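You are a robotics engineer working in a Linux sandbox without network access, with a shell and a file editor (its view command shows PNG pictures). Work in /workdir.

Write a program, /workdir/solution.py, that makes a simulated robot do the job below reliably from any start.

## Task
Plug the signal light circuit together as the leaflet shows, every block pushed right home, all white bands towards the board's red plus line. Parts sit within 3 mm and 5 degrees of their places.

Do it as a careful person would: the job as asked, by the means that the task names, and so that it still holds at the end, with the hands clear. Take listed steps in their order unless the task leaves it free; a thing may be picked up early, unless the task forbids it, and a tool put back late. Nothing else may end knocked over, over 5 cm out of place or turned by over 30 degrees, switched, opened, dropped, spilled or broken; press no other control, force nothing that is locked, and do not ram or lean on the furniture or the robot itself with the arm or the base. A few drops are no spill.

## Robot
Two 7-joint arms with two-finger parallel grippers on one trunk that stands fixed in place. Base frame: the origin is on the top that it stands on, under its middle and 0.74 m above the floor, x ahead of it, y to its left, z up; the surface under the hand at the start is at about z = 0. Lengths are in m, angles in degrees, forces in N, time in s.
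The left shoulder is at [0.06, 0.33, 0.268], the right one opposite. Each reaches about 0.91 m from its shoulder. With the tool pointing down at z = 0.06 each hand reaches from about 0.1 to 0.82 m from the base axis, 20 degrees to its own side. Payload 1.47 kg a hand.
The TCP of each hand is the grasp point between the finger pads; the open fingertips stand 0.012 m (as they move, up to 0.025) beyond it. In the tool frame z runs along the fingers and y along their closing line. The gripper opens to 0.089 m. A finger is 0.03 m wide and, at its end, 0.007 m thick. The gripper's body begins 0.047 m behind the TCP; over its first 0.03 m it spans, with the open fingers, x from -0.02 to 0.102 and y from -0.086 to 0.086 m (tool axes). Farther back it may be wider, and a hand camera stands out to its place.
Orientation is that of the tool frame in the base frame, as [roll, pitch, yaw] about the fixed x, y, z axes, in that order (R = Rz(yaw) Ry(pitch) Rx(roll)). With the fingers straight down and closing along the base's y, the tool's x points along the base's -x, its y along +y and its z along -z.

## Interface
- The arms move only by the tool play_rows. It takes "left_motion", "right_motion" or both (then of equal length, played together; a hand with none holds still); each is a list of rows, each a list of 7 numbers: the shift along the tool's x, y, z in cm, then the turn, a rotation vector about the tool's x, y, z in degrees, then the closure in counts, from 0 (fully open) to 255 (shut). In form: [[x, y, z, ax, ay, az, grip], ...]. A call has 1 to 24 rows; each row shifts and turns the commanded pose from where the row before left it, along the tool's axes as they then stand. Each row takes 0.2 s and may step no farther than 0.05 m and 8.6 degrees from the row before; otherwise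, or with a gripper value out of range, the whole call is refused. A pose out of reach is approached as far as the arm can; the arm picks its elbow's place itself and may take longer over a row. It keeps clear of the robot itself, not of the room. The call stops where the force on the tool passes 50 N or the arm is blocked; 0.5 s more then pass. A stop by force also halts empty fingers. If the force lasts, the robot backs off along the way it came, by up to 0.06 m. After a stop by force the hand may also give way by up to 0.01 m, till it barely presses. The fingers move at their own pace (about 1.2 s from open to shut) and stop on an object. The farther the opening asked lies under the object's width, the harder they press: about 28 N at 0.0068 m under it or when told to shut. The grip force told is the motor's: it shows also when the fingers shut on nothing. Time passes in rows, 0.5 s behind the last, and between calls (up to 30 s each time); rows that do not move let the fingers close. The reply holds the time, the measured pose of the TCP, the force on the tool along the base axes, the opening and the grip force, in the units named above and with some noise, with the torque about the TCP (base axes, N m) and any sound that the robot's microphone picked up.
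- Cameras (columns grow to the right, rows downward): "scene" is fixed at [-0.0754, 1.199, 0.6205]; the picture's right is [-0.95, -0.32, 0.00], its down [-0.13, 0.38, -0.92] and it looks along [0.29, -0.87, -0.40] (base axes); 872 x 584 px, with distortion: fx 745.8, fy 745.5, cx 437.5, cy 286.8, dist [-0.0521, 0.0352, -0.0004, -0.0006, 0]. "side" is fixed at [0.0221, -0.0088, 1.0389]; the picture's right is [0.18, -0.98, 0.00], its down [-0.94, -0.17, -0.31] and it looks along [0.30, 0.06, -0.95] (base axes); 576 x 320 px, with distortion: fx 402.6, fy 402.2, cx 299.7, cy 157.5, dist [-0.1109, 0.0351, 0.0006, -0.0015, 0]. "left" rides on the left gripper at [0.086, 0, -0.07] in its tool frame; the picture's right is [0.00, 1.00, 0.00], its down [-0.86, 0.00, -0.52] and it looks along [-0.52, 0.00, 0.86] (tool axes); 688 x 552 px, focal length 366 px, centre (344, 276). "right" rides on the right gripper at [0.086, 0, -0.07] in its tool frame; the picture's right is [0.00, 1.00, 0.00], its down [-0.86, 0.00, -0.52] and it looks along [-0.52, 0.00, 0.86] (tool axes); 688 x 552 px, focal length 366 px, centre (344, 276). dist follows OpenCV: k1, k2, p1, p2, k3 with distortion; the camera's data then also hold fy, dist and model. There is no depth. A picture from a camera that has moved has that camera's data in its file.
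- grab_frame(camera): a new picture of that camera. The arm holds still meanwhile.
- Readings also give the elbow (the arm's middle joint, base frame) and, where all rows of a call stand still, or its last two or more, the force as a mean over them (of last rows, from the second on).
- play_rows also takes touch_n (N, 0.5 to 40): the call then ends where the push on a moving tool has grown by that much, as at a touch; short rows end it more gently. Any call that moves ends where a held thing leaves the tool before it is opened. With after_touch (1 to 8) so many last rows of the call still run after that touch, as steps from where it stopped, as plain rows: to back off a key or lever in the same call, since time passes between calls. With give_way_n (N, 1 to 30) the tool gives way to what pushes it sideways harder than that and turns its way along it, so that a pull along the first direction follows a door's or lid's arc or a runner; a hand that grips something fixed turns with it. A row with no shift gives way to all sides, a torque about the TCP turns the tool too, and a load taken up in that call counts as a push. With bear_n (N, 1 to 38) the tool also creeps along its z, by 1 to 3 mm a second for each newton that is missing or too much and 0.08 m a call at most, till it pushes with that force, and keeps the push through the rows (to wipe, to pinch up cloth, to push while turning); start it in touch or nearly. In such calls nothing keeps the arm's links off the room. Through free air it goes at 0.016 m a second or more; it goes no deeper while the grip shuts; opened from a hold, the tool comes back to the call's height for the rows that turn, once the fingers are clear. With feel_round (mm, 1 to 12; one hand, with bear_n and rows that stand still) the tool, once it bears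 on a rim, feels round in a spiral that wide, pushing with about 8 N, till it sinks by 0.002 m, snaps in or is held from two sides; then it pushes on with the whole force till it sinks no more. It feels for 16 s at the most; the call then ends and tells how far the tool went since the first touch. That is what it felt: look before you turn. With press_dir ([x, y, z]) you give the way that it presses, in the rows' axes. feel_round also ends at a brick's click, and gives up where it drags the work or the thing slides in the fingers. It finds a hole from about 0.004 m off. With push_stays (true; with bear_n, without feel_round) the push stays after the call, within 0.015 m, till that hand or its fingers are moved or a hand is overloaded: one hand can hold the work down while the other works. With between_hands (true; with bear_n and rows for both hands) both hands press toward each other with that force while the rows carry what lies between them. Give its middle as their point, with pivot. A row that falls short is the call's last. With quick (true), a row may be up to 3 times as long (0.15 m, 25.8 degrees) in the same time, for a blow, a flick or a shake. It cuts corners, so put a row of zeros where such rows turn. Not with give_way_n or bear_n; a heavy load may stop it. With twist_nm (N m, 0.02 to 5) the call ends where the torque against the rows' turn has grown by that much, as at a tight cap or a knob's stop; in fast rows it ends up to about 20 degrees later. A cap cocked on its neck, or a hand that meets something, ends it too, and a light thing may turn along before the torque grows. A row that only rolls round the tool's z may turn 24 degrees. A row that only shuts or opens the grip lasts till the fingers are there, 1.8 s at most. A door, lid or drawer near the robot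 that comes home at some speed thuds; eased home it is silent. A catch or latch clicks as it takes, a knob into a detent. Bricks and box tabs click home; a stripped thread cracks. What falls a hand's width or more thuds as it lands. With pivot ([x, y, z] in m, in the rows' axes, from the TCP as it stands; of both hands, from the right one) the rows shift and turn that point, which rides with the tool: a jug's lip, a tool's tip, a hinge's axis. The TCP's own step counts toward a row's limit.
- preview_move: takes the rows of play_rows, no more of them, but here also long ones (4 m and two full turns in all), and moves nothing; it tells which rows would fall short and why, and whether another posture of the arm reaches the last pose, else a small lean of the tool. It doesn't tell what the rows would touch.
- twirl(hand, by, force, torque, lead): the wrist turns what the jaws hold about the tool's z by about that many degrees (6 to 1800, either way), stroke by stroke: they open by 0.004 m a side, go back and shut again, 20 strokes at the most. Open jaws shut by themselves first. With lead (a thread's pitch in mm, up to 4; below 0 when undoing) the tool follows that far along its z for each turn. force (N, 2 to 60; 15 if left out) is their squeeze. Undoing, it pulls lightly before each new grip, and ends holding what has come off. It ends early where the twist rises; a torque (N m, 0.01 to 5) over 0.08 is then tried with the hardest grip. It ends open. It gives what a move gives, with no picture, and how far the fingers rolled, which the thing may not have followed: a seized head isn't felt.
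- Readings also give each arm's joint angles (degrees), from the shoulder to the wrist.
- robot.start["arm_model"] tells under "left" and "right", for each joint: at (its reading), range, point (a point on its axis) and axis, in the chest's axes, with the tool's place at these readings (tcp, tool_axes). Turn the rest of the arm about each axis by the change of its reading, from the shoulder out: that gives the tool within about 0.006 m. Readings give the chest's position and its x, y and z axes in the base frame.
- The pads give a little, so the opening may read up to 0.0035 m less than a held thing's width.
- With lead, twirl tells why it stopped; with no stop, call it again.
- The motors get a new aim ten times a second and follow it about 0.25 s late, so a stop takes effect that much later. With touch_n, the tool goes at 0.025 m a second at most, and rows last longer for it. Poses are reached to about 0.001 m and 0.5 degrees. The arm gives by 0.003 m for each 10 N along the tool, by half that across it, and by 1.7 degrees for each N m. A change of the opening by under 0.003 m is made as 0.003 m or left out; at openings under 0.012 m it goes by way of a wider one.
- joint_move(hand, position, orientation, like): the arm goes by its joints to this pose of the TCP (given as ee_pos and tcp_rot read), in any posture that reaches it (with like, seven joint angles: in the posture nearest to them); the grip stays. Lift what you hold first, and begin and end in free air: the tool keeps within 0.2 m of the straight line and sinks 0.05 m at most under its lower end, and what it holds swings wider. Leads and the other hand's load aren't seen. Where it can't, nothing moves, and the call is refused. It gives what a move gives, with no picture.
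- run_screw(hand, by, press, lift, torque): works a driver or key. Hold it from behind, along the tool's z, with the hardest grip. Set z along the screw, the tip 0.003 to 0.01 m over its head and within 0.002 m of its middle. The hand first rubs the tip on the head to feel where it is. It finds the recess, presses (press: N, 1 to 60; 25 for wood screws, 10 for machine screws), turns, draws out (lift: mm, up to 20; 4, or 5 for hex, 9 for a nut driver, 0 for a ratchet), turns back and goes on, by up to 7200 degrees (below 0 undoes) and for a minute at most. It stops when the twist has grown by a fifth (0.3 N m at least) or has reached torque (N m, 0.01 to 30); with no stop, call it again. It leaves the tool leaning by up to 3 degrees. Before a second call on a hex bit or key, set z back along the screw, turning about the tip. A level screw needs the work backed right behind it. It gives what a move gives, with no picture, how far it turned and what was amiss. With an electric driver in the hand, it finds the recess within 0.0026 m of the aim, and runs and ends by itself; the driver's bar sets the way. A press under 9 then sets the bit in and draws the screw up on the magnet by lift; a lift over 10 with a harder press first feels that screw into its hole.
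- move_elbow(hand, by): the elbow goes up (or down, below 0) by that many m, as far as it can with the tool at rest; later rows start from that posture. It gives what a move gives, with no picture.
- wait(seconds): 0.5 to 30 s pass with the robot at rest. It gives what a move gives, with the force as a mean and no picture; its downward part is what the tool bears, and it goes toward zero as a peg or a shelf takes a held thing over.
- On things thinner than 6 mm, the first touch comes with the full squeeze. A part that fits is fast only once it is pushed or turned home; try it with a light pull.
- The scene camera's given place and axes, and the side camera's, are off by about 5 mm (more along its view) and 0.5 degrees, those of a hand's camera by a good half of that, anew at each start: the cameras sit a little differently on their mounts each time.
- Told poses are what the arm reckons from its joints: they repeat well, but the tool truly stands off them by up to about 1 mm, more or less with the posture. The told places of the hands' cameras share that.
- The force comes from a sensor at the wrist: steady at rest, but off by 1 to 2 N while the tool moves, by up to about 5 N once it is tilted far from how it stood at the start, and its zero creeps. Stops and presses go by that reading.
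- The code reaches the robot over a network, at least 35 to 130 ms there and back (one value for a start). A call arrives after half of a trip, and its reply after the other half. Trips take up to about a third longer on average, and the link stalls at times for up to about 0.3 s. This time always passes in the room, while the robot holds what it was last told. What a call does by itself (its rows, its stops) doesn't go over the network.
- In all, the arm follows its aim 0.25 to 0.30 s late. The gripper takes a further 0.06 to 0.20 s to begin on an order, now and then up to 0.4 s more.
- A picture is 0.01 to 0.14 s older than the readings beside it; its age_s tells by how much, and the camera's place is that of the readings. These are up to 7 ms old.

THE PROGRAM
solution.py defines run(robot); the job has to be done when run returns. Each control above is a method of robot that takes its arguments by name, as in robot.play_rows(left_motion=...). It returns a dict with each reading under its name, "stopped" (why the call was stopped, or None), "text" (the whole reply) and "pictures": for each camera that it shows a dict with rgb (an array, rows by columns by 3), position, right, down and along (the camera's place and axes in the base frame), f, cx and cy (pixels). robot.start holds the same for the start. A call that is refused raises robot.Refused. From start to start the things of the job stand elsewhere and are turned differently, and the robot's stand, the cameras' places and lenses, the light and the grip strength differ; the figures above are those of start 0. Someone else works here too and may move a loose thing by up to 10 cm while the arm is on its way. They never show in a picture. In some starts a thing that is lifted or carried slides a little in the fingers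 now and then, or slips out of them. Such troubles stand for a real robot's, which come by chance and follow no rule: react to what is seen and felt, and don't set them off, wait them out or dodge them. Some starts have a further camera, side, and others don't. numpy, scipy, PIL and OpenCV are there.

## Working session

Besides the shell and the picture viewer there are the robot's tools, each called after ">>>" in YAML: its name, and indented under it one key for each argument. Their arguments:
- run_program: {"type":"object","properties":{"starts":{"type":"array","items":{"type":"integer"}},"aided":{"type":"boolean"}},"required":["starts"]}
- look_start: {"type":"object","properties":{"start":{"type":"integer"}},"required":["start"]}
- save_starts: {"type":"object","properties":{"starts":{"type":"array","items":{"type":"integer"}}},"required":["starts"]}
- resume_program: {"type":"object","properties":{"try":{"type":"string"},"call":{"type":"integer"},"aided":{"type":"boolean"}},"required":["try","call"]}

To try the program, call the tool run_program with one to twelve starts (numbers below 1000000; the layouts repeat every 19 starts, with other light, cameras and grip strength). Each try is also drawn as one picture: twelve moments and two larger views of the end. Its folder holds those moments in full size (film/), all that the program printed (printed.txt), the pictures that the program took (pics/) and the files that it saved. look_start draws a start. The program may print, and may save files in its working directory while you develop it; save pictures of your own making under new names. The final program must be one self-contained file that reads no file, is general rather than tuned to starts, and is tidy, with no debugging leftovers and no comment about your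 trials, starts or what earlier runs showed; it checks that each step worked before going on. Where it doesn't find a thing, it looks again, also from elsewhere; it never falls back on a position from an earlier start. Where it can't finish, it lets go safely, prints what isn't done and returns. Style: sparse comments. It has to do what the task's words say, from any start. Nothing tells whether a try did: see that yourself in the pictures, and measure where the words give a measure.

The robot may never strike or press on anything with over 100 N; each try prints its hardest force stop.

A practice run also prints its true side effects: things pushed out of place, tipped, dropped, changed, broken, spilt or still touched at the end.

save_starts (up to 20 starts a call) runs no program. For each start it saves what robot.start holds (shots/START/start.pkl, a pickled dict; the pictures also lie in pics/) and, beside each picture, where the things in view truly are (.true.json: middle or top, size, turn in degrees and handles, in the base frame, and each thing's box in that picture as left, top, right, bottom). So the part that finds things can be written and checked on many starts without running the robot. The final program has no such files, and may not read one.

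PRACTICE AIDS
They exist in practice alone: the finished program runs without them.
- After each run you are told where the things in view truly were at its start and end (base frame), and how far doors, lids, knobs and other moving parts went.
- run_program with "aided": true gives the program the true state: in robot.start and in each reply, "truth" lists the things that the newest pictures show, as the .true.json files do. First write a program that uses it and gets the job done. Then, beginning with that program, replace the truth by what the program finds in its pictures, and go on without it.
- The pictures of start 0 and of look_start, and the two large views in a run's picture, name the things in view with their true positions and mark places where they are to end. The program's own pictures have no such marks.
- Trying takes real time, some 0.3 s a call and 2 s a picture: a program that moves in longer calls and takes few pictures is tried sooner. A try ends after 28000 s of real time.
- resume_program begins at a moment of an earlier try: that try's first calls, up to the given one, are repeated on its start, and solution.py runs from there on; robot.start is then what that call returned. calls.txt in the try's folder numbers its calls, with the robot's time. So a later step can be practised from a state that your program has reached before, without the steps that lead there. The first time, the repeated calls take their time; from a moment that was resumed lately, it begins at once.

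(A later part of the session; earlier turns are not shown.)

```bash
cd /workdir; cat src/00_base.py src/10_arm.py src/20_motion.py
```

```text
"""Plugs the signal light circuit together.

Blocks that stand in a rack are taken from above. Blocks that lie on their side are
taken by their ends and passed to the other hand, which then holds them upright.
"""
import itertools
import math
from collections import namedtuple
from functools import cached_property

import cv2
import numpy as np
from scipy.optimize import least_squares
from scipy.spatial.transform import Rotation

HANDS = ("left", "right")
OTHER = {"left": "right", "right": "left"}
SIDE = {"left": 1.0, "right": -1.0}
MM = 0.001


# ---------------------------------------------------------------- poses

def unit(v):
    v = np.asarray(v, float)
    return v / np.linalg.norm(v, axis=-1, keepdims=True)


def pose(position=(0, 0, 0), axes=None):
    T = np.eye(4)
    T[:3, 3] = position
    if axes is not None:
        T[:3, :3] = axes
    return T


def shift(x=0.0, y=0.0, z=0.0):
    return pose((x, y, z))


def turn(axis, degrees):
    return pose(axes=Rotation.from_euler(axis, degrees, degrees=True).as_matrix())


def flat_pose(x, y, z, yaw):
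    return shift(x, y, z) @ turn("z", yaw)


def twist(v):
    """Poses from rows of a shift (m) and a rotation vector (rad)."""
    v = np.asarray(v, float)
    T = np.zeros(v.shape[:-1] + (4, 4))
    T[..., :3, :3] = Rotation.from_rotvec(v[..., 3:]).as_matrix()
    T[..., :3, 3] = v[..., :3]
    T[..., 3, 3] = 1
    return T


def inverse(T):
    return np.linalg.inv(T)


def apply(T, points):
    return points @ np.swapaxes(T[..., :3, :3], -1, -2) + T[..., None, :3, 3]


def rotvec(R):
    return Rotation.from_matrix(R).as_rotvec()


def gap(A, B):
    """Distance (m) and angle (degrees) between two poses."""
    angle = np.linalg.norm(rotvec(A[:3, :3].T @ B[:3, :3]))
    return np.linalg.norm(A[:3, 3] - B[:3, 3]), math.degrees(angle)


def grid(*axes):
    return np.stack(np.meshgrid(*axes, indexing="ij"), -1).reshape(-1, len(axes))


class Box:
    def __init__(self, frame, low, high):
        low, high = np.asarray(low, float), np.asarray(high, float)
        self.frame = frame @ pose((low + high) / 2)
        self.half = (high - low) / 2

    def distance(self, points):
        d = np.abs((points - self.frame[:3, 3]) @ self.frame[:3, :3]) - self.half
        return np.linalg.norm(np.maximum(d, 0), axis=-1) + np.minimum(d.max(-1), 0)

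    def moved(self, T):
        return Box(T @ self.frame, -self.half, self.half)

    def corners(self):
        return apply(self.frame, grid(*[(-h, h) for h in self.half]))

    def skin(self, step):
        points = grid(*[np.linspace(-h, h, max(2, int(2 * h / step) + 2)) for h in self.half])
        return apply(self.frame, points[(np.abs(points) > self.half - 1e-9).any(1)])


TOOL_DOWN = pose(axes=np.diag([-1.0, 1.0, -1.0]))


# ---------------------------------------------------------------- the arms

FULL_WIDTH = 0.088

# Walls and shelf, each as near as the robot may stand to them.
ROOM = [Box(pose(), (-1, -1, -0.1), (1, 1, 0)),
        Box(pose(), (0.63, -1, 0), (1, 1, 1)),
        Box(pose(), (-1, -1, 0), (1, -0.60, 1)),
        Box(pose(), (0.34, -1, 0.605), (1, 1, 1))]
STAND = [Box(pose(), (-0.05, -0.05, 0), (0.05, 0.05, 0.05)),
         Box(pose(), (-0.12, -0.028, 0.05), (0.076, 0.028, 0.109)),
         Box(shift(z=0.1) @ turn("y", -15), (-0.02, -0.02, 0), (0.02, 0.02, 0.8)),
         Box(pose(), (-0.3, -0.06, 0.8), (0.09, 0.06, 1.2))]
FEET = [Box(flat_pose(0.06, side * 0.33, 0, yaw), (-r, -0.42 * r, 0), (r, 0.42 * r, high))
        for side in (-1, 1) for yaw in (0, 45, 90, 135) for r, high in ((0.064, 0.012), (0.047, 0.2))]


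class Trouble(Exception):
    """A step did not work, and things may no longer be where they were."""


class NoWay(Trouble):
    """A step cannot go on as planned, but nothing has been disturbed."""


def tip_depth(width):
    """How far the fingertips stand beyond the TCP; the fingers swing on 55 mm links."""
    return math.sqrt(0.055 ** 2 - (width / 2 - 0.009) ** 2) - 0.030


def gripper_boxes(width):
    w, tip = width / 2, tip_depth(width)
    boxes = []
    for half_turn in (0, 180):
        F = turn("z", half_turn)
        boxes += [Box(F, (-0.0155, w, tip - 0.041), (0.0155, w + 0.007, tip)),
                  Box(F, (-0.009, w, tip - 0.045), (0.009, w + 0.0115, tip - 0.007)),
                  Box(F, (-0.016, w + 0.003, tip - 0.075), (0.016, w + 0.021, tip - 0.035)),
                  Box(F, (-0.008, w, tip - 0.075), (0.008, w + 0.033, tip - 0.045)),
                  Box(F, (-0.008, w, tip - 0.100), (0.008, 0.057 + 0.7 * w, tip - 0.060))]
    return boxes + [Box(pose(), (-0.029, -0.055, -0.09), (0.029, 0.055, -0.045)),
                    Box(pose(), (-0.037, -0.052, -0.16), (0.037, 0.052, -0.09)),
                    Box(pose(), (-0.059, -0.017, -0.12), (-0.03, 0.017, -0.08)),
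                    Box(pose(), (0.03, -0.006, -0.125), (0.09, 0.006, -0.085)),
                    Box(pose(), (0.08, -0.013, -0.098), (0.113, 0.013, -0.064))]


def gripper_balls(width):
    w, tip = width / 2, tip_depth(width)
    balls = [(0.097, 0, -0.081, 0.020), (0.062, 0, -0.105, 0.016), (-0.043, 0, -0.1, 0.027),
             (0, 0, -0.165, 0.050)]
    for s in (-1, 1):
        balls += [(s * 0.008, t * (w + 0.005), tip - z, 0.010) for t in (-1, 1) for z in (0.008, 0.026)]
        balls += [(0, s * (w + 0.012), tip - 0.045, 0.017), (0, s * (0.043 + 0.7 * w), tip - 0.075, 0.017),
                  (0, s * 0.027, -0.072, 0.033), (0, s * 0.018, -0.122, 0.040)]
    return np.array(balls)


class Arm:
    """Kinematics, bulk and present state of one arm."""

    def __init__(self, name, start):
        model, chest = start["arm_model"][name], np.array(start["chest position"])
        self.name = name
        self.zero = np.radians(model["at"])
        self.limits = np.radians(model["range"])
        self.points, self.axes = np.array(model["point"]) + chest, unit(model["axis"])
        self.home = pose(np.array(model["tcp"]) + chest,
                         Rotation.from_matrix(np.array(model["tool_axes"]).T).as_matrix())
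        self.skew = np.cross(np.eye(3), self.axes[:, None])
        self.links, self.balls = self.bulk()
        self.camera_error, self.gains = pose(), np.ones(3)
        self.closure = 0
        self.block = self.grip = self.hold = None
        self.read(start)
        self.aim = self.pose
        camera = start["pictures"][name]
        axes = Rotation.from_matrix(np.array([camera[key] for key in ("right", "down", "along")]).T).as_matrix()
        self.mount = inverse(self.pose) @ pose(camera["position"], axes)

    def read(self, reply):
        def get(key):
            return np.array(reply[f"{self.name}_{key}"], float)
        self.pose = pose(get("ee_pos"), Rotation.from_euler("xyz", get("tcp_rot"), degrees=True).as_matrix())
        self.q = np.radians(get("joint angles"))
        self.width, self.force = float(get("gripper_width")), get("contact_force")

    @property
    def load(self):
        """Balls in the tool's frame that cover the block in the hand."""
        return None if self.block is None else self.block.balls(self.hold)

    def held_boxes(self):
        return [] if self.block is None else [box.moved(self.pose @ self.hold) for box in self.block.shape.boxes]

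    def bulk(self):
        """Balls that cover the links, placed as the arm stands at the start."""
        shoulder, elbow, wrist, flange = self.points[[1, 3, 4, 6]]
        a2, a4, a6 = self.axes[[1, 3, 5]] * SIDE[self.name] * np.array([[-1], [1], [1]])
        up, along = unit(self.points[2] - shoulder), self.home[:3, 2]
        fore = self.axes[4] * np.sign(self.axes[4] @ (wrist - elbow))
        knee, knuckle = wrist - fore * ((wrist - elbow) @ fore), flange - 0.097 * along
        rows = [(0, shoulder - (0, 0, h), r) for h, r in ((0.245, 0.073), (0.205, 0.073), (0.17, 0.072), (0.135, 0.065),
                                                          (0.10, 0.058), (0.065, 0.060), (0.03, 0.066), (0, 0.068))]
        rows += [(1, shoulder, 0.050), (1, shoulder + 0.05 * a2, 0.046)]
        rows += [(2, shoulder + a * a2 + b * up, 0.047)
                 for a, b in ((0.095, 0), (0.095, 0.06), (0.09, 0.12), (0.04, 0.125), (0, 0.135), (0, 0.19))]
        rows += [(3, (elbow + shoulder + 0.19 * up) / 2, 0.046), (3, elbow, 0.050)]
        rows += [(4, elbow + 0.07 * a4, 0.048)]
        rows += [(4, knee + a * a4 + b * fore, 0.047) for a, b in ((0.07, 0.03), (0.04, 0.08), (0, 0.12), (0, 0.17))]
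        rows += [(5, wrist + a * a6 - b * fore, 0.041) for a, b in ((0.025, 0.115), (0.05, 0.06), (0.05, 0), (0, 0))]
        rows += [(6, (wrist + knuckle) / 2, 0.043), (6, knuckle, 0.043), (6, knuckle + 0.045 * along, 0.042)]
        return np.array([r[0] for r in rows]), np.array([[*r[1], r[2]] for r in rows])

    def frames(self, Q):
        angle = (Q - self.zero)[..., None, None]
        joint = np.tile(np.eye(4), Q.shape + (1, 1))
        joint[..., :3, :3] += np.sin(angle) * self.skew + (1 - np.cos(angle)) * (self.skew @ self.skew)
        joint[..., :3, 3] = self.points - np.einsum("njab,jb->nja", joint[..., :3, :3], self.points)
        frames = np.tile(np.eye(4), (len(Q), 8, 1, 1))
        for j in range(7):
            frames[:, j + 1] = frames[:, j] @ joint[:, j]
        return frames

    def tool(self, Q):
        return self.frames(Q)[:, 7] @ self.home

    def solve(self, goal, seeds, steps=40):
        """Joint angles near the seeds that reach the goal, and which of them do."""
        Q, margin = seeds.copy(), np.radians([8, 8, 8, 3, 8, 8, 7])
        low, high = self.limits[:, 0] + margin, self.limits[:, 1] - margin
        free = np.ones(Q.shape)
        for _ in range(steps):
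            F = self.frames(Q)
            T = F[:, 7] @ self.home
            error = np.hstack([goal[..., :3, 3] - T[:, :3, 3],
                               0.3 * rotvec(goal[..., :3, :3] @ T[:, :3, :3].transpose(0, 2, 1))])
            done = np.abs(error).max(1) < 1e-4
            if done.all():
                break
            axes = np.einsum("njab,jb->nja", F[:, :7, :3, :3], self.axes)
            points = np.einsum("njab,jb->nja", F[:, :7, :3, :3], self.points) + F[:, :7, :3, 3]
            J = np.concatenate([np.cross(axes, T[:, None, :3, 3] - points), 0.3 * axes], 2)
            Jf = J * free[..., None]
            step = (Jf @ np.linalg.solve(J.transpose(0, 2, 1) @ Jf + 2e-4 * np.eye(6), error[..., None]))[..., 0]
            Q += step * np.minimum(1, 0.4 / (np.abs(step).max(1, keepdims=True) + 1e-9))
            free = np.where((Q < low) | (Q > high), 0.02, 1.0)
            Q = np.clip(Q, low, high)
        return Q, done

    def within(self, Q):
        return np.clip(Q, self.limits[:, 0] + 0.15, self.limits[:, 1] - 0.15)

    def legs(self, q):
        """Ends of ever shorter parts of the straight joint move to q that keep the tool near a straight line."""
        t = np.linspace(0, 1, 15)[:, None]
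        for share in (1, 0.6, 0.45, 0.3):
            end = q if share == 1 else self.q + share * (q - self.q)
            tips = self.tool(self.q + t * (end - self.q))[:, :3, 3]
            bow = np.linalg.norm(tips - tips[0] - t * (tips[-1] - tips[0]), axis=1).max()
            if share == 0.3 or bow < 0.15 and tips[:, 2].min() > min(tips[0, 2], tips[-1, 2]) - 0.035:
                yield end

    def seeds(self, goal):
        wrist = goal[:3, 3] - 0.25 * goal[:3, 2] - self.points[0]
        heading = math.atan2(wrist[1], wrist[0]) * self.axes[0, 2]
        rows = [(heading - swing, 0.0, swing, 2.3, roll, bend, spin)
                for swing in (0, -0.45, 0.45, -0.9, 0.9)
                for roll, bend in ((0, 1.0), (1.2, 0.9), (-1.2, 0.9))
                for spin in (-2.2, 0, 2.2)]
        return np.vstack([rows, self.q])

    def steady(self, Q):
        """Which postures have the wrist ahead of the shoulder; others may not be taken up as asked."""
        F = self.frames(Q)
        wrist = apply(F[:, 5], self.points[None, 4])[:, 0] - self.points[0]
        ahead = F[:, 1, :3, :3] @ np.cross(self.axes[1], (0, 0, 1))
        return (wrist * ahead).sum(1) > 0.06

    def strain(self, Q):
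        """How far postures are from an easy one, with the elbow up and every joint well inside its range."""
        room = np.minimum(Q - self.limits[:, 0], self.limits[:, 1] - Q)
        return (0.5 * Q[:, 2] ** 2 + 0.15 * Q[:, 4] ** 2 + 0.2 * Q[:, 1] ** 2
                + 3 * (np.maximum(0, 0.4 - room) ** 2).sum(1) + 4 * np.maximum(0, 0.45 - Q[:, 5]) ** 2)

    def body(self, Q, width=None, load=None):
        """Centres (per posture) and radii of all balls, and the link that each belongs to."""
        F = self.frames(Q)
        hand = gripper_balls(self.width if width is None else width)
        if load is not None:
            hand = np.vstack([hand, load])
        arm = apply(F[:, self.links], self.balls[:, None, :3])[:, :, 0]
        return (np.concatenate([arm, apply(F[:, 7] @ self.home, hand[:, :3])], 1),
                np.r_[self.balls[:, 3], hand[:, 3]], np.r_[self.links, np.full(len(hand), 7)])

    def clearance(self, Q, boxes, other=None, width=None, load=None, fingers=True):
        """The least gap of each posture to the boxes, to the other arm's balls and to the arm itself."""
        centres, radii, links = self.body(Q, width, load)
        bulky = (links >= 2) & (fingers | (radii > 0.018))
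        least = np.min([(box.distance(centres[:, bulky]) - radii[bulky]).min(1) for box in boxes], 0)
        if other is not None:
            least = np.minimum(least, ball_gap(centres[:, links >= 2], radii[links >= 2], other[0], other[1]))
        for outer, inner in ((links >= 5, links <= 2), (links == 7, links == 4)):
            own = ball_gap(centres[:, outer], radii[outer], centres[:, inner], radii[inner])
            least = np.minimum(least, own)
        return least


def box_gaps(tools, parts, boxes):
    """For each tool pose, the gap from each of the tool's parts to the nearest box, by separating axes."""
    halves, sizes = np.array([box.half for box in boxes])[:, None], np.array([part.half for part in parts])
    relative = inverse(np.array([box.frame for box in boxes])) @ tools[:, None]
    R, centres = relative[..., :3, :3], apply(relative, np.array([part.frame[:3, 3] for part in parts]))
    theirs = np.abs(centres) - halves - sizes @ np.abs(R).swapaxes(-1, -2)
    ours = np.abs(centres @ R) - sizes - halves @ np.abs(R)
    return np.maximum(theirs, ours).max(-1).min(1)


def gripper_gap(tools, width, boxes):
    """The gripper's least gap to the boxes, with a further margin round all but the fingers."""
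    margins = np.array([0, 0, 2, 2, 2] * 2 + [5] * 5) * MM
    return (box_gaps(tools, gripper_boxes(width), boxes) - margins).min(1)


def ball_gap(a, ra, b, rb):
    square = (a ** 2).sum(-1)[:, :, None] + (b ** 2).sum(-1)[:, None] - 2 * a @ b.transpose(0, 2, 1)
    return (np.sqrt(np.maximum(square, 0)) - ra[:, None] - rb).min((1, 2))


# ---------------------------------------------------------------- moving

FOLDED = np.array([0, -0.6, 0, 2.45, 0, 1.25, 0])
# Hands travel above all that may stand on the table, wherever it has got to.
CLUTTER = Box(pose(), (-1, -1, 0), (1, 1, 0.074))
TRAVEL_HEIGHT = 0.098
Way = namedtuple("Way", "cost poses postures")


class Mover:
    """Moves the arms clear of the room, of each other and of the boxes that obstacles() gives."""

    def __init__(self, robot, obstacles):
        self.robot, self.obstacles = robot, obstacles
        self.arms = {name: Arm(name, robot.start) for name in HANDS}
        self.random = np.random.default_rng(0)
        self.text = ""

    def other(self, arm):
        return self.arms[OTHER[arm.name]]

    def note(self, reply):
        self.text = reply["text"]
        for arm in self.arms.values():
            arm.read(reply)
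        return reply["stopped"]

    def rest(self):
        self.note(self.robot.wait(seconds=0.5))

    def play(self, arm, rows, **options):
        rows = [[float(v) for v in row] + [arm.closure] for row in rows]
        return self.note(self.robot.play_rows(**{arm.name + "_motion": rows}, **options))

    def set_width(self, arm, width):
        arm.closure = 255 if width <= 0 else int(np.clip(round((0.0893 - width) / 0.000352), 0, 255))
        self.play(arm, [np.zeros(6)])

    def slide(self, arm, goal, step=0.03, **options):
        """Go straight to the goal. Returns whether the tool got there."""
        begin = arm.aim
        distance, angle = gap(begin, goal)
        count = max(1, math.ceil(distance / step), math.ceil(angle / 8))
        move, spin = (goal[:3, 3] - begin[:3, 3]) / count, rotvec(begin[:3, :3].T @ goal[:3, :3]) / count
        rows = [np.r_[100 * move @ begin[:3, :3] @ Rotation.from_rotvec(spin * k).as_matrix(), np.degrees(spin)]
                for k in range(count)]
        stopped = None
        while rows and not stopped:
            stopped, rows = self.play(arm, rows[:24], **options), rows[24:]
        if stopped and "row's line" in stopped and distance > 0:
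            way = unit(move)
            arm.aim = pose(begin[:3, 3] + way * ((arm.pose[:3, 3] - begin[:3, 3]) @ way), goal[:3, :3])
        elif stopped or "short by" in self.text:
            arm.aim = arm.pose
        else:
            arm.aim = goal
        return arm.aim is goal

    def must_slide(self, arm, goal, step=0.03, **options):
        if self.slide(arm, goal, step, **options):
            return
        if "short by" in self.text:
            raise NoWay(f"the {arm.name} hand's goal is out of reach")
        raise Trouble(f"the {arm.name} hand met something")

    def rise(self, arm, goal, **options):
        """Go up to the goal; where the robot's own foot is in the way, up and away from it."""
        if not self.slide(arm, goal, 0.015, **options) and "robot's body" in self.text:
            foot = min((each.points[0] for each in self.arms.values()), key=lambda p: abs(p[1] - goal[1, 3]))
            self.slide(arm, pose(0.04 * unit((goal[:3, 3] - foot) * (1, 1, 0))) @ goal, 0.01, touch_n=10)
        return arm.pose[2, 3] > goal[2, 3] - 0.01

    def bulk_of(self, arm):
        return arm.body(arm.q[None], load=arm.load)

    def foot_of(self, arm):
        return arm.balls[None, arm.links == 0, :3], arm.balls[arm.links == 0, 3]

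    def boxes(self):
        return ROOM + STAND + self.obstacles()

    def postures(self, arm, goal, boxes, other=None, width=None, load=None, least=0.008):
        """Postures that reach the goal clear of everything, best first, with their costs."""
        Q, done = arm.solve(goal, arm.seeds(goal))
        Q = Q[done]
        if not len(Q):
            return Q, np.zeros(0)
        clear = arm.clearance(Q, boxes, other, width, load)
        cost = arm.strain(Q) + 30 * np.maximum(0, 0.035 - clear) + 0.03 * np.abs(Q - arm.q).max(1)
        order = [i for i in np.argsort(cost) if clear[i] > least]
        return Q[order], cost[order]

    def reach(self, arm, poses, width, load=None):
        """The cost and postures of the easiest way to slide through these poses, or None."""
        boxes, foot = self.boxes(), self.foot_of(self.other(arm))
        Q, cost = self.postures(arm, poses[0], boxes, foot, width, load)
        chain, cost = [Q[:8]], cost[:8]
        for goal in poses[1:]:
            if np.isfinite(cost).any():
                Q, done = arm.solve(goal, chain[-1])
                done &= arm.clearance(Q, boxes, foot, width, fingers=False) > 0.004
                done &= np.abs(Q - chain[-1]).max(1) < 0.7
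                chain, cost = chain + [Q], np.where(done, cost + 0.6 / len(poses[1:]) * arm.strain(Q), np.inf)
        if np.isfinite(cost).any():
            return Way(cost.min(), poses, [Q[cost.argmin()] for Q in chain])
        return None

    def route(self, arm, goal):
        """Postures between which straight joint moves are free, or None."""
        boxes, other = self.boxes() + [CLUTTER], self.bulk_of(self.other(arm))

        def clear(Q):
            return arm.clearance(Q, boxes, other, load=arm.load)

        def free(a, b):
            Q = np.linspace(a, b, int(np.abs(b - a).max() / 0.05) + 3)
            gaps = clear(Q)
            run = np.r_[0, np.cumsum(np.linalg.norm(np.diff(arm.tool(Q)[:, :3, 3], axis=0), axis=1))]
            need = np.minimum(0.018, np.minimum(gaps[0] + 0.1 * run, gaps[-1] + 0.1 * (run[-1] - run)) - 0.003)
            return bool((gaps > need).all())

        if free(arm.q, goal):
            return [goal]
        ends = np.array([arm.q, goal])
        raised, done = arm.solve(shift(z=0.07) @ arm.tool(ends), ends)
        mix = self.random.random((150, 1))
        vias = ends[0] + mix * (ends[1] - ends[0])
        vias[:, 1:6] += self.random.random((150, 1)) * (FOLDED - vias)[:, 1:6]
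        vias += self.random.normal(size=vias.shape) * np.linspace(0.05, 0.5, 150)[:, None]
        vias = arm.within(vias)
        vias = np.vstack([raised[done & (clear(raised) > 0.003)], vias[arm.steady(vias) & (clear(vias) > 0.03)]])
        length = np.linalg.norm(vias[:, None] - ends, axis=2).sum(1)
        first, last = [], []
        for via in vias[np.argsort(length)][:70]:
            out, back = free(arm.q, via), free(via, goal)
            if out and back:
                return [via, goal]
            first += [via] * out
            last += [via] * back
        pairs = sorted(itertools.product(first, last), key=lambda p: np.abs(p[0] - p[1]).sum())
        return next(([a, b, goal] for a, b in pairs[:100] if free(a, b)), None)

    def travel(self, arm, goal, q):
        """Go by the joints to a pose in free air. Returns whether there was a way."""
        way = self.route(arm, q)
        for _ in range(10):
            for end in arm.legs(way[0]) if way else ():
                if self.swing(arm, goal if end is q else arm.tool(end[None])[0], end):
                    break
            else:
                return False
            if end is q:
                return True
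            if np.abs(arm.q - end).max() > 0.06:
                way = self.route(arm, q)
            elif end is way[0]:
                way = way[1:]
        return False

    def swing(self, arm, goal, q):
        try:
            stopped = self.note(self.robot.joint_move(
                hand=arm.name, position=goal[:3, 3].tolist(), like=np.degrees(q).tolist(),
                orientation=Rotation.from_matrix(goal[:3, :3]).as_euler("xyz", degrees=True).tolist()))
        except self.robot.Refused:
            return False
        arm.aim = arm.pose if stopped else goal
        if stopped:
            raise Trouble(stopped.split(";")[0])
        return True

    def make_room(self, arm, Q, wanted=0.05):
        """Fold the other arm back, by as little as will do, out of the way of these postures."""
        other = self.other(arm)
        centres, radii, links = arm.body(np.array(Q), load=arm.load)
        centres, radii = centres[:, links > 0].reshape(1, -1, 3), np.tile(radii[links > 0], len(Q))

        def room(P):
            theirs, sizes, parts = other.body(P, load=other.load)
            return ball_gap(theirs[:, parts > 1], sizes[parts > 1], centres, radii)

        if room(other.q[None])[0] > wanted:
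            return
        rests = np.radians(self.random.uniform((-90, -50, -10, 35, -5, 40, 0), (50, -5, 10, 150, 5, 115, 0), (900, 7)))
        rests[:, 6] = other.q[6]
        rests = other.within(rests[other.steady(rests)])
        boxes = self.boxes() + [CLUTTER.moved(shift(z=0.08))]
        rests = rests[other.clearance(rests, boxes, self.bulk_of(arm), load=other.load) > 0.03]
        cost = np.linalg.norm(rests - other.q, axis=1) + 60 * np.maximum(0, wanted + 0.04 - room(rests))
        for q in rests[np.argsort(cost)[:4]]:
            if self.travel(other, other.tool(q[None])[0], q):
                return

    def visit(self, arm, goal, q=None, then=()):
        """Travel to the goal, with the other arm clear of it and of the postures that follow."""
        options = [] if q is None else [q]
        options += list(self.postures(arm, goal, self.boxes(), self.foot_of(self.other(arm)), load=arm.load)[0][:3])
        for q in options:
            self.make_room(arm, [q, *then])
            if self.travel(arm, goal, q):
                return
            self.make_room(arm, np.linspace(arm.q, q, 5), 0.08)
            if self.travel(arm, goal, q):
                return
        raise NoWay(f"the {arm.name} arm found no way")
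```

```bash
cd /workdir; cat src/30_shapes.py src/50_grips.py
```

```text
# ---------------------------------------------------------------- what the things look like

# Hue (degrees), saturation and value: each range fades out over the margin that follows it.
# They hold for pictures that are scaled so that the bare board reads BOARD_GREY.
COLOURS = {"red": ((-15, 8, 6), (0.45, 1, 0.15), (45, 255, 20)),
           "orange": ((19, 34, 4), (0.60, 1, 0.10), (50, 255, 20)),
           "yellow": ((41, 60, 4), (0.62, 1, 0.10), (50, 255, 20)),
           "green": ((105, 160, 20), (0.35, 1, 0.15), (35, 255, 15)),
           "purple": ((265, 305, 15), (0.30, 1, 0.12), (35, 255, 15)),
           "sky": ((190, 216, 12), (0.22, 1, 0.14), (30, 255, 15)),
           "navy": ((205, 235, 12), (0.32, 1, 0.14), (35, 255, 15)),
           "beige": ((33, 52, 10), (0.22, 0.55, 0.10), (60, 255, 25)),
           "white": ((0, 360, 1), (0, 0.13, 0.09), (110, 255, 35)),
           "paper": ((0, 360, 1), (0, 0.22, 0.08), (70, 255, 25)),
           "black": ((0, 360, 1), (0, 0.22, 0.14), (0, 75, 25)),
           "metal": ((0, 360, 1), (0, 0.18, 0.10), (70, 255, 30))}
CHANNEL = {name: k for k, name in enumerate(COLOURS)}
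BOARD_GREY = 160
EDGE_WAYS = 8
BEVEL = 0.0004


class Shape:
    """Sample points on the faces and edges of a thing. A part is (colour, low, high, round axis), in mm."""

    def __init__(self, parts, step, mark=0):
        self.boxes = [Box(pose(), np.array(low) * MM, np.array(high) * MM) for _, low, high, _ in parts]
        centres = np.array([box.frame[:3, 3] for box in self.boxes])
        solids = np.array([box.half * (1 if axis is None else np.where(np.arange(3) == axis, 1, 0.75))
                           for box, (*_, axis) in zip(self.boxes, parts)])
        self.cores = np.stack([centres - solids + BEVEL, centres + solids - BEVEL], 1).astype(np.float32)
        rows = []
        for k, (box, (colour, *_, axis)) in enumerate(zip(self.boxes, parts)):
            pitch = min(step * MM, max(box.half.min(), 0.45 * step * MM))
            faces = self.box_faces(box.half, pitch) if axis is None else self.rod_faces(box.half, axis, pitch)
            groups = [(*face, CHANNEL[colour]) for face in faces]
            if axis is None:
                groups += [(*edge, -1) for edge in self.box_edges(box.half, 0.8 * step * MM)]
            rows += [np.c_[p + centres[k], np.broadcast_to(d, p.shape), np.tile((size, channel, k), (len(p), 1))]
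                     for p, d, size, channel in groups]
        rows = np.vstack(rows)
        rows = rows[(np.abs(rows[:, None, :3] - centres) >= solids).any(2).all(1)].astype(np.float32)
        self.points, self.ways, self.sizes = rows[:, :3], rows[:, 3:6], rows[:, 6]
        self.channel, self.part = rows[:, 7].astype(int), rows[:, 8].astype(int)
        self.edge = self.channel < 0
        self.points -= BEVEL * self.edge[:, None] * (1 - self.ways) * np.sign(self.points - centres[self.part])
        self.mark, self.colours = mark, [colour for colour, *_ in parts]
        self.middle, self.mark_middle = centres[0], centres[mark]
        corners = np.vstack([box.corners() for box in self.boxes])
        self.bounds = Box(pose(), corners.min(0), corners.max(0))

    @staticmethod
    def cells(half, pitch):
        count = max(1, round(2 * half / pitch))
        return (np.arange(count) + 0.5) * 2 * half / count - half

    def box_faces(self, half, pitch):
        for axis, sign in itertools.product(range(3), (-1, 1)):
            points = grid(*[[sign * (h + 1e-4)] if a == axis else self.cells(h, pitch) for a, h in enumerate(half)])
            yield points, sign * np.eye(3)[axis], 4e6 * half.prod() / half[axis] / len(points)

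    def box_edges(self, half, pitch):
        for axis in range(3):
            along = self.cells(half[axis], pitch)
            points = grid(*[along if a == axis else [-h - 1e-4, h + 1e-4] for a, h in enumerate(half)])
            yield points, np.eye(3)[axis], min(2.5, half.min() / MM / 2) * 2 * half[axis] / MM / len(along)

    def rod_faces(self, half, axis, pitch):
        radius, along = half[axis - 1], self.cells(half[axis], pitch)
        count = max(6, round(2 * math.pi * radius / pitch))
        for angle in np.arange(count) * 2 * math.pi / count:
            normal = np.roll([0, math.cos(angle), math.sin(angle)], axis)
            area = 4e6 * math.pi * radius * half[axis] / count / len(along)
            yield radius * normal + np.outer(along, np.eye(3)[axis]), normal, area
        for points, normal, area in self.box_faces(half, pitch):
            if normal[axis]:
                yield points[np.linalg.norm(np.delete(points, axis, 1), axis=1) < radius], normal, area


def block_parts(kind):
    """The parts of a block and the one to look for; z = 0 under the body, the band towards +y."""
    colour, *_ = kind.split()
    paint = {"resistor": "beige", "link": "purple", "fuse": "white", "battery": "orange"}.get(
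        kind, "black" if "button" in kind else colour)
    height = 18 if kind == "battery" else 22
    parts = [(paint, (-10.5, -18, 0), (10.5, 18, height), None)]
    if kind == "battery":
        parts += [(paint, (-8.8, -16.3, 18), (8.8, 10.2, 64), None)]
    elif kind == "resistor":
        parts += [("sky", (-3.3, -9, 22.2), (3.3, 9, 28.8), 1)]
    elif kind == "fuse":
        parts += [("metal", (-3, -11.5, 22), (3, 11.5, 29), None)]
    elif kind == "link":
        parts += [("metal", (-1.6, -11, 26.8), (1.6, 11, 30), None)]
    elif "button" in kind:
        parts += [(colour, (-6.5, -6.5, 25), (6.5, 6.5, 29), 2), ("metal", (-8, -8, 22), (8, 8, 25), 2)]
    else:
        parts += [(colour, (-5, -5, 22), (5, 5, 35.7), 2)]
    if banded(kind):
        parts += [("white", (-10.7, 10.5, 0.36 * height), (10.7, 18.2, height + 0.2), None)]
    parts += [("metal", (-1.7, y - 1.7, -15), (1.7, y + 1.7, 0), None) for y in (-9.5, 9.5)]
    return parts, int(kind in ("resistor", "battery") or "button" in kind)


def banded(kind):
    return kind == "battery" or "light" in kind


# The leaflet's steps: which block goes where on the board, whose y points to the red line.
COLUMNS, ROWS = (-0.096, -0.026, 0.035, 0.096), (0.052, 0.0, -0.052)
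CIRCUIT = [(kind, (x, y))
           for x, colour in zip(COLUMNS[1:], ("green", "red", "yellow"))
           for kind, y in zip((colour + " light", "resistor", colour + " button"), ROWS)]
CIRCUIT += [(kind, (COLUMNS[0], y)) for kind, y in zip(("link", "fuse", "battery"), ROWS)]
KINDS = [kind for kind, _ in CIRCUIT]
BLOCKS = {kind: Shape(parts, 3.0, mark) for kind in KINDS for parts, mark in [block_parts(kind)]}

BOARD_TOP, RACK_TOP = 0.028, 0.022
RACK_SLOTS = grid((-0.032, 0.032), (-0.058, 0, 0.058))
# The frames of the board and the racks lie on their tops.
FIXTURES = {"board": Shape([("white", (-135, -100, -28), (135, 100, 0), None)], 7),
            "black": Shape([("black", (-64, -92, -22), (64, 92, 0), None)], 5),
            "navy": Shape([("navy", (-64, -92, -22), (64, 92, 0), None)], 5)}
PRINT_STEP = 0.0004
LANDMARKS = np.vstack([grid(COLUMNS, [y + d for y in ROWS for d in (-0.0095, 0.0095)]),
                       grid(COLUMNS, (-0.0798, 0.0798)), [(-0.118, 0.0798)]])


def print_darkness(x, y):
    """How dark the board's print is at these places on it."""
    def bar(cx, cy, wide, high):
        return np.maximum(np.abs(x - cx) - wide / 2, np.abs(y - cy) - high / 2)

    def ink(distance):
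        return np.clip(0.5 - distance / 0.0006, 0, 1)

    layers = [ink(bar(0, s * 0.0798, 0.193, 0.0023)) * 0.75 for s in (-1, 1)]
    layers += [ink(bar(-0.118, *size)) * 0.75
               for size in ((0.0798, 0.02, 0.004), (0.0798, 0.004, 0.02), (-0.0798, 0.02, 0.004))]
    for cx in COLUMNS:
        layers += [ink(bar(cx, s * cy, 0.0015, high)) * 0.8
                   for s in (-1, 1) for cy, high in ((0.0705, 0.018), (0.026, 0.033))]
        for cy in ROWS:
            layers += [ink(np.abs(bar(cx, cy, 0.0235, 0.0385)) - 0.0003) * 0.5]
            layers += [ink(np.hypot(x - cx, y - cy - d) - 0.0025) for d in (-0.0095, 0.0095)]
    return np.max(layers, 0).astype(np.float32)


def patch(centre, reach, step):
    """A square raster of points (x, y, 0) round the centre, y by rows."""
    side = np.arange(-round(reach / step), round(reach / step) + 1) * step
    x, y = np.meshgrid(centre[0] + side, centre[1] + side)
    return np.stack([x, y, 0 * x], -1)


PRINTS = [print_darkness(*patch(mark, 0.0068, PRINT_STEP)[..., :2].transpose(2, 0, 1)) for mark in LANDMARKS]


# ---------------------------------------------------------------- choosing how to take a block

# The tool's pose is in the block's frame. A block is held to "plug" it in, to "pass" it on or to "shift" it.
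Grip = namedtuple("Grip", "cost use tool width opening")
Pick = namedtuple("Pick", "cost arm block grip way")
USE_COST = {"plug": 0.0, "pass": 1.5, "shift": 4.0}
AWKWARD = 3.8


def contact(shape, axis):
    """The width of a block along this axis, and the points of its middle plane behind which pads can bear."""
    body = shape.boxes[0]
    if axis == 2:
        level = shape.bounds.frame[2, 3]
        return 2 * shape.bounds.half[2], np.array([(x, y, level) for x in (-0.002, 0.002) for y in (-0.0115, 0.0115)])
    spans = [[0] if a == axis else np.linspace(-h, h, 9) * 0.9 for a, h in enumerate(body.half)]
    return 2 * body.half[axis], grid(*spans) + shape.middle


def face_grip(flip):
    """The plain grip from above, on the two broad faces."""
    return Grip(0.0, "plug", shift(z=0.004 + tip_depth(0.021)) @ turn("z", 90 + flip) @ TOOL_DOWN, 0.021, 0.033)


def end_grip(T):
    """The plain grip from above on the two ends of a lying block, with the camera over the pins."""
    side = np.sign(T[2, 0])
    axes = np.array([(0, 0, -1), (0, -side, 0), (-side, 0, 0)]).T
    return Grip(0.0, "pass", pose((side * 0.017, 0, 0.008), axes), 0.036, 0.048)


def leaves_room(tools, least=0.0015):
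    """Which grips on a block's ends leave room for the other hand's face grip."""
    taker = face_grip(0)
    return gripper_gap(tools, 0.036, [box.moved(taker.tool) for box in gripper_boxes(taker.opening)]) > least


def grips(block, boxes):
    """For each way in which the open fingers get round the block, the best grip."""
    up, found = block.pose[2, :3], []
    for axis, angle, flip in itertools.product(range(3), range(0, 360, 15), (1, -1)):
        across = flip * np.eye(3)[axis]
        along = np.roll([0, math.cos(math.radians(angle)), math.sin(math.radians(angle))], axis)
        lean = math.degrees(math.acos(np.clip(-along @ up, -1, 1)))
        if lean > 50 or abs(up[axis]) > 0.6:
            continue
        axes = np.array([np.cross(across, along), across, along]).T
        width, points = contact(block.shape, axis)
        ends = points.mean(0) + grid(np.arange(-15, 16, 3), [0], (13, 10, 7, 5, 2, -1, -4)) * MM @ axes.T
        tools = np.array([pose(end - along * tip_depth(width), axes) for end in ends])
        on_pad = (points - ends[:, None]) @ axes
        share = ((np.abs(on_pad[..., 0]) < 0.0145) & (on_pad[..., 2] < -0.0005)).mean(1)
        cost = 1 - share + 0.3 * (lean / 30) ** 2 + 15 * np.abs(on_pad[..., 0].mean(1)) + 0.5 * (axis == 2)
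        use, usable = "shift", share > (0.99 if axis == 2 else 0.22)
        if axis < 2 and along[2] < -0.7:
            use, cost = "plug", cost + 3 * (1 + along[2]) + 1.2 * axis
            usable &= ends[:, 2] - 0.015 * abs(axes[2, 0]) > 0.0035
        elif axis == 1 and axes[2, 0] < -0.8 and along[2] > -0.3:
            use = "pass"
            usable &= leaves_room(tools)
        tools, options = tools[usable], []
        for margin, extra in ((0.006, 0), (0.004, 0.05), (0.0025, 0.5)) if len(tools) else ():
            opening = min(width + 2 * margin, FULL_WIDTH)
            room = np.minimum(*(gripper_gap(block.pose @ tools, w, boxes) for w in (opening, width + 0.005)))
            total = np.where(room > 0.0014, cost[usable] + extra + 300 * np.maximum(0, 0.0024 - room), np.inf)
            options.append(Grip(total.min() + USE_COST[use], use, tools[total.argmin()], width, opening))
        found += sorted((grip for grip in options if np.isfinite(grip.cost)), key=lambda grip: grip.cost)[:1]
    return found


def presses(block):
    """Poses of the shut fingertips on the back of a lying block, the flat ones first."""
    back = flat_pose(*block.middle + (0, 0, 0.0105), math.degrees(math.atan2(*block.pose[1::-1, 1])))
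    leans = [turn(axis, sign * lean) @ pose(sign * np.array(edge)) for lean in (15, 30, 40) for sign in (1, -1)
             for axis, edge in (("x", (0, 0.007, 0)), ("y", (-0.015, 0, 0)))]
    for lean, along, heading in itertools.product([pose(), *leans], (0, 0.005, -0.005), (0, 180, 90, 270)):
        yield back @ shift(along) @ turn("z", heading) @ lean @ shift(z=tip_depth(0)) @ TOOL_DOWN


def on_its_side(T):
    return abs(T[2, 0]) > 0.97


def lay_downs(tool):
    """Turns that put a held block on its side or, failing that, tilt it so far that it tips over that way."""
    back, found = -tool[:3, 2], []
    for side in np.array([(1.0, 0, 0), (-1.0, 0, 0)]):
        if back @ side > -0.2:
            up = side if back @ side > 0.6 else 0.77 * back + 0.64 * unit(side - (back @ side) * back)
            level = turn("zy", (-math.degrees(math.atan2(up[1], up[0])), -math.degrees(math.acos(unit(up)[2]))))
            found += [turn("z", yaw) @ level for yaw in range(0, 360, 15)]
    return np.array(found)


def raised(tool, load=None):
    """The pose straight above, at which the fingers and what they hold can travel."""
    balls = gripper_balls(0.03) if load is None else np.vstack([gripper_balls(0.03), load])
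    return shift(z=max(0.02, TRAVEL_HEIGHT - (apply(tool, balls[:, :3])[:, 2] - balls[:, 3]).min())) @ tool


def cheapest(options):
    return min((option for option in options if option), key=lambda option: option[0], default=None)


class Planner:
    def __init__(self, mover, world):
        self.mover, self.world = mover, world
        self.arms = list(mover.arms.values())
        self.tried = []

    def doubt(self, tool):
        """A pose of the tool that has been tried in vain counts as dearer."""
        return 1.5 * sum(gap(tool, T)[0] < 0.01 and gap(tool, T)[1] < 10 for T in self.tried)

    def way_in(self, arm, tool, opening):
        near = tool @ shift(z=-0.03)
        return self.mover.reach(arm, [raised(near), near, tool], opening)

    def way_down(self, arm, block, tool, width, places):
        """The cost and the way of putting the block at the easiest of these places, and that place."""
        load, options = block.balls(inverse(tool)), []
        for T in places:
            if gripper_gap((T @ tool)[None], width + 0.008, self.world.surroundings(T[:3, 3], block))[0] > 0.0005:
                way = self.mover.reach(arm, [raised(T @ tool, load), T @ tool], width, load)
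                options.append(way and (way.cost + self.doubt(T @ tool), way, T))
        return cheapest(options)

    def seats(self, block, slot):
        return [self.world.board @ flat_pose(*slot, 0, flip) for flip in ((0,) if banded(block.kind) else (0, 180))]

    def pick(self, blocks, slot, uses=tuple(USE_COST)):
        """The cheapest of all ways to take one of these blocks."""
        options = [(grip.cost + self.doubt(block.pose @ grip.tool), block, grip) for block in blocks
                   for grip in grips(block, self.world.surroundings(block.middle)) if grip.use in uses]
        best = None
        for (cost, block, grip), arm in itertools.product(sorted(options, key=lambda option: option[0]), self.arms):
            if best and cost > best.cost:
                break
            way = self.way_in(arm, block.pose @ grip.tool, grip.opening)
            if way and grip.use == "plug":
                then = self.way_down(arm, block, grip.tool, grip.width, self.seats(block, slot))
            elif way and grip.use == "shift":
                then = self.free_spot(arm, block, grip.tool, grip.width, block.pose)
            else:
                then = way and (0.0,)
            best = cheapest([best, then and Pick(cost + way.cost + then[0], arm, block, grip, way)])
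        return best

    def passable(self, block, T):
        """Whether a block that lay at T could be taken by its ends."""
        grip = end_grip(T)
        ways = (self.way_in(arm, T @ grip.tool, grip.opening) for arm in self.arms)
        return (gripper_gap((T @ grip.tool)[None], grip.opening, self.world.walls(T[:3, 3], block))[0] > 0.003
                and any(way and way.cost < 1 for way in ways))

    def slides(self, block, walls, turns):
        """Free straight paths, as moves of the whole, that take a lying block to where it is passable; best first."""
        middle, grip = block.middle, end_grip(block.pose)
        steps = grid(*[np.arange(-11, 12) * 0.014] * 2, [0], [0], [0], np.radians(turns))
        for top, half in self.world.supports()[1:]:
            if over(top, half, middle[None])[0]:
                steps = steps[over(top, half, middle + steps[:, :3], -0.012)]
        room = gripper_gap(pose(middle) @ twist(steps) @ pose(-middle) @ block.pose @ grip.tool, grip.opening, walls)
        effort = np.linalg.norm(steps * (1, 1, 0, 0, 0, 0.06), axis=1) + 6 * np.maximum(0, 0.010 - room)
        for k in np.argsort(effort):
            path = pose(middle) @ twist(np.linspace(0, steps[k], 12)) @ pose(-middle)
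            if room[k] > 0.003 and steps[k].any():
                gaps = box_gaps(path @ block.pose, block.shape.boxes, walls).min(1)
                if gaps.min() > min(gaps[0] - 0.0005, 0.002) and self.passable(block, path[-1] @ block.pose):
                    yield path

    def drag(self, block):
        """An arm and its way that slide a lying block into the open by the fingertips on its back."""
        if not on_its_side(block.pose):
            return None
        walls = self.world.walls(block.middle, block)
        tools = [tool for tool in presses(block) if gripper_gap(tool[None], 0, walls)[0] > 0.002]
        tools.sort(key=self.doubt)
        options = ((arm, tool, self.mover.reach(arm, [raised(tool), tool], 0)) for tool in tools for arm in self.arms)
        options = list(itertools.islice((option for option in options if option[2]), 12))
        upright = any(tool[2, 2] < -0.99 for _, tool, _ in options)
        paths = self.slides(block, walls, (0, -20, 20, -40, 40) if upright else (0,))
        for path in itertools.islice(paths, 12 if options else 0):
            best = None
            for rank, (arm, tool, way) in enumerate(options):
                if (path[-1, 0, 0] > 0.99 or tool[2, 2] < -0.99) and gripper_gap(path @ tool, 0, walls).min() > 0.002:
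                    way = self.mover.reach(arm, [*way.poses, *(path[3::4] @ tool)], 0)
                    best = cheapest([best, way and Pick(way.cost + 0.1 * rank, arm, block, None, way)])
            if best:
                return best
        return None

    def free_spot(self, arm, block, tool, width, T):
        """Where to lay a block that is now at T."""
        others = [*self.world.obstacles(block), *STAND, *FEET]
        spots = grid(np.arange(0.15, 0.43, 0.02), np.arange(-0.36, 0.37, 0.02), [0.01])
        spots = spots[np.min([box.distance(spots) for box in others], 0) > 0.042]
        rests, fingers = lay_downs(tool), np.vstack([box.corners() for box in gripper_boxes(width + 0.008)[:6:5]])
        rests[:, 2, 3] -= np.minimum(apply(rests, block.shape.points)[..., 2].min(1),
                                     apply(rests @ tool, fingers)[..., 2].min(1) - 0.002)
        places = np.array([shift(x, y) @ rest for x, y, _ in spots for rest in rests]).reshape(-1, 4, 4)
        if not len(places):
            return None
        places = places[box_gaps(places, [block.shape.bounds], others)[:, 0] > 0.022]
        turned = np.linalg.norm(places[:, :3, :3] - T[:3, :3], axis=(1, 2))
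        effort = 5 * np.linalg.norm(places[:, :3, 3] - T[:3, 3], axis=1) + 0.1 * turned + 3 * np.abs(places[:, 1, 3])
        for place in places[np.argsort(effort)][:180:3]:
            down = self.way_down(arm, block, tool, width, [place])
            if down and (not on_its_side(place) or self.passable(block, place)):
                return down
        return None

    def meeting(self, giver, tool, takes):
        """Where the hands meet in a V: cost, the giver's way, the taker's way and which of these grips it uses."""
        taker, side, best = self.mover.other(giver), SIDE[giver.name], None
        for x, z, tilt, yaw in ((0.32, 0.22, 45, 0), (0.30, 0.24, 30, 0), (0.28, 0.26, 45, 25), (0.28, 0.26, 45, -25)):
            T = flat_pose(x, 0, z, yaw) @ turn("x", side * tilt) @ turn("z", -90 * side * np.sign(tool[0, 2]))
            give = self.mover.reach(giver, [T @ tool, T @ tool @ shift(z=-0.07)], 0.046)
            for grip in takes if give else ():
                poses = [T @ grip.tool @ shift(z=-back) for back in (0.075, 0.03, 0)]
                take = self.mover.reach(taker, poses, grip.opening)
                cost = grip.cost + give.cost + self.doubt(T @ tool)
                best = cheapest([best, take and (cost + take.cost, give, take, grip)])
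            if best and best[0] < 1.5:
                break
        return best

    def passing(self, giver, slot):
        taker, block, takes = self.mover.other(giver), giver.block, []
        for grip in (face_grip(0), face_grip(180)):
            then = self.way_down(taker, block, grip.tool, grip.width, self.seats(block, slot))
            takes += [grip._replace(cost=then[0])] if then else []
        return self.meeting(giver, inverse(giver.hold), takes)

    def showing(self, holder):
        return self.meeting(self.mover.other(holder), end_grip(turn("y", -90)).tool, [face_grip(0), face_grip(180)])
```

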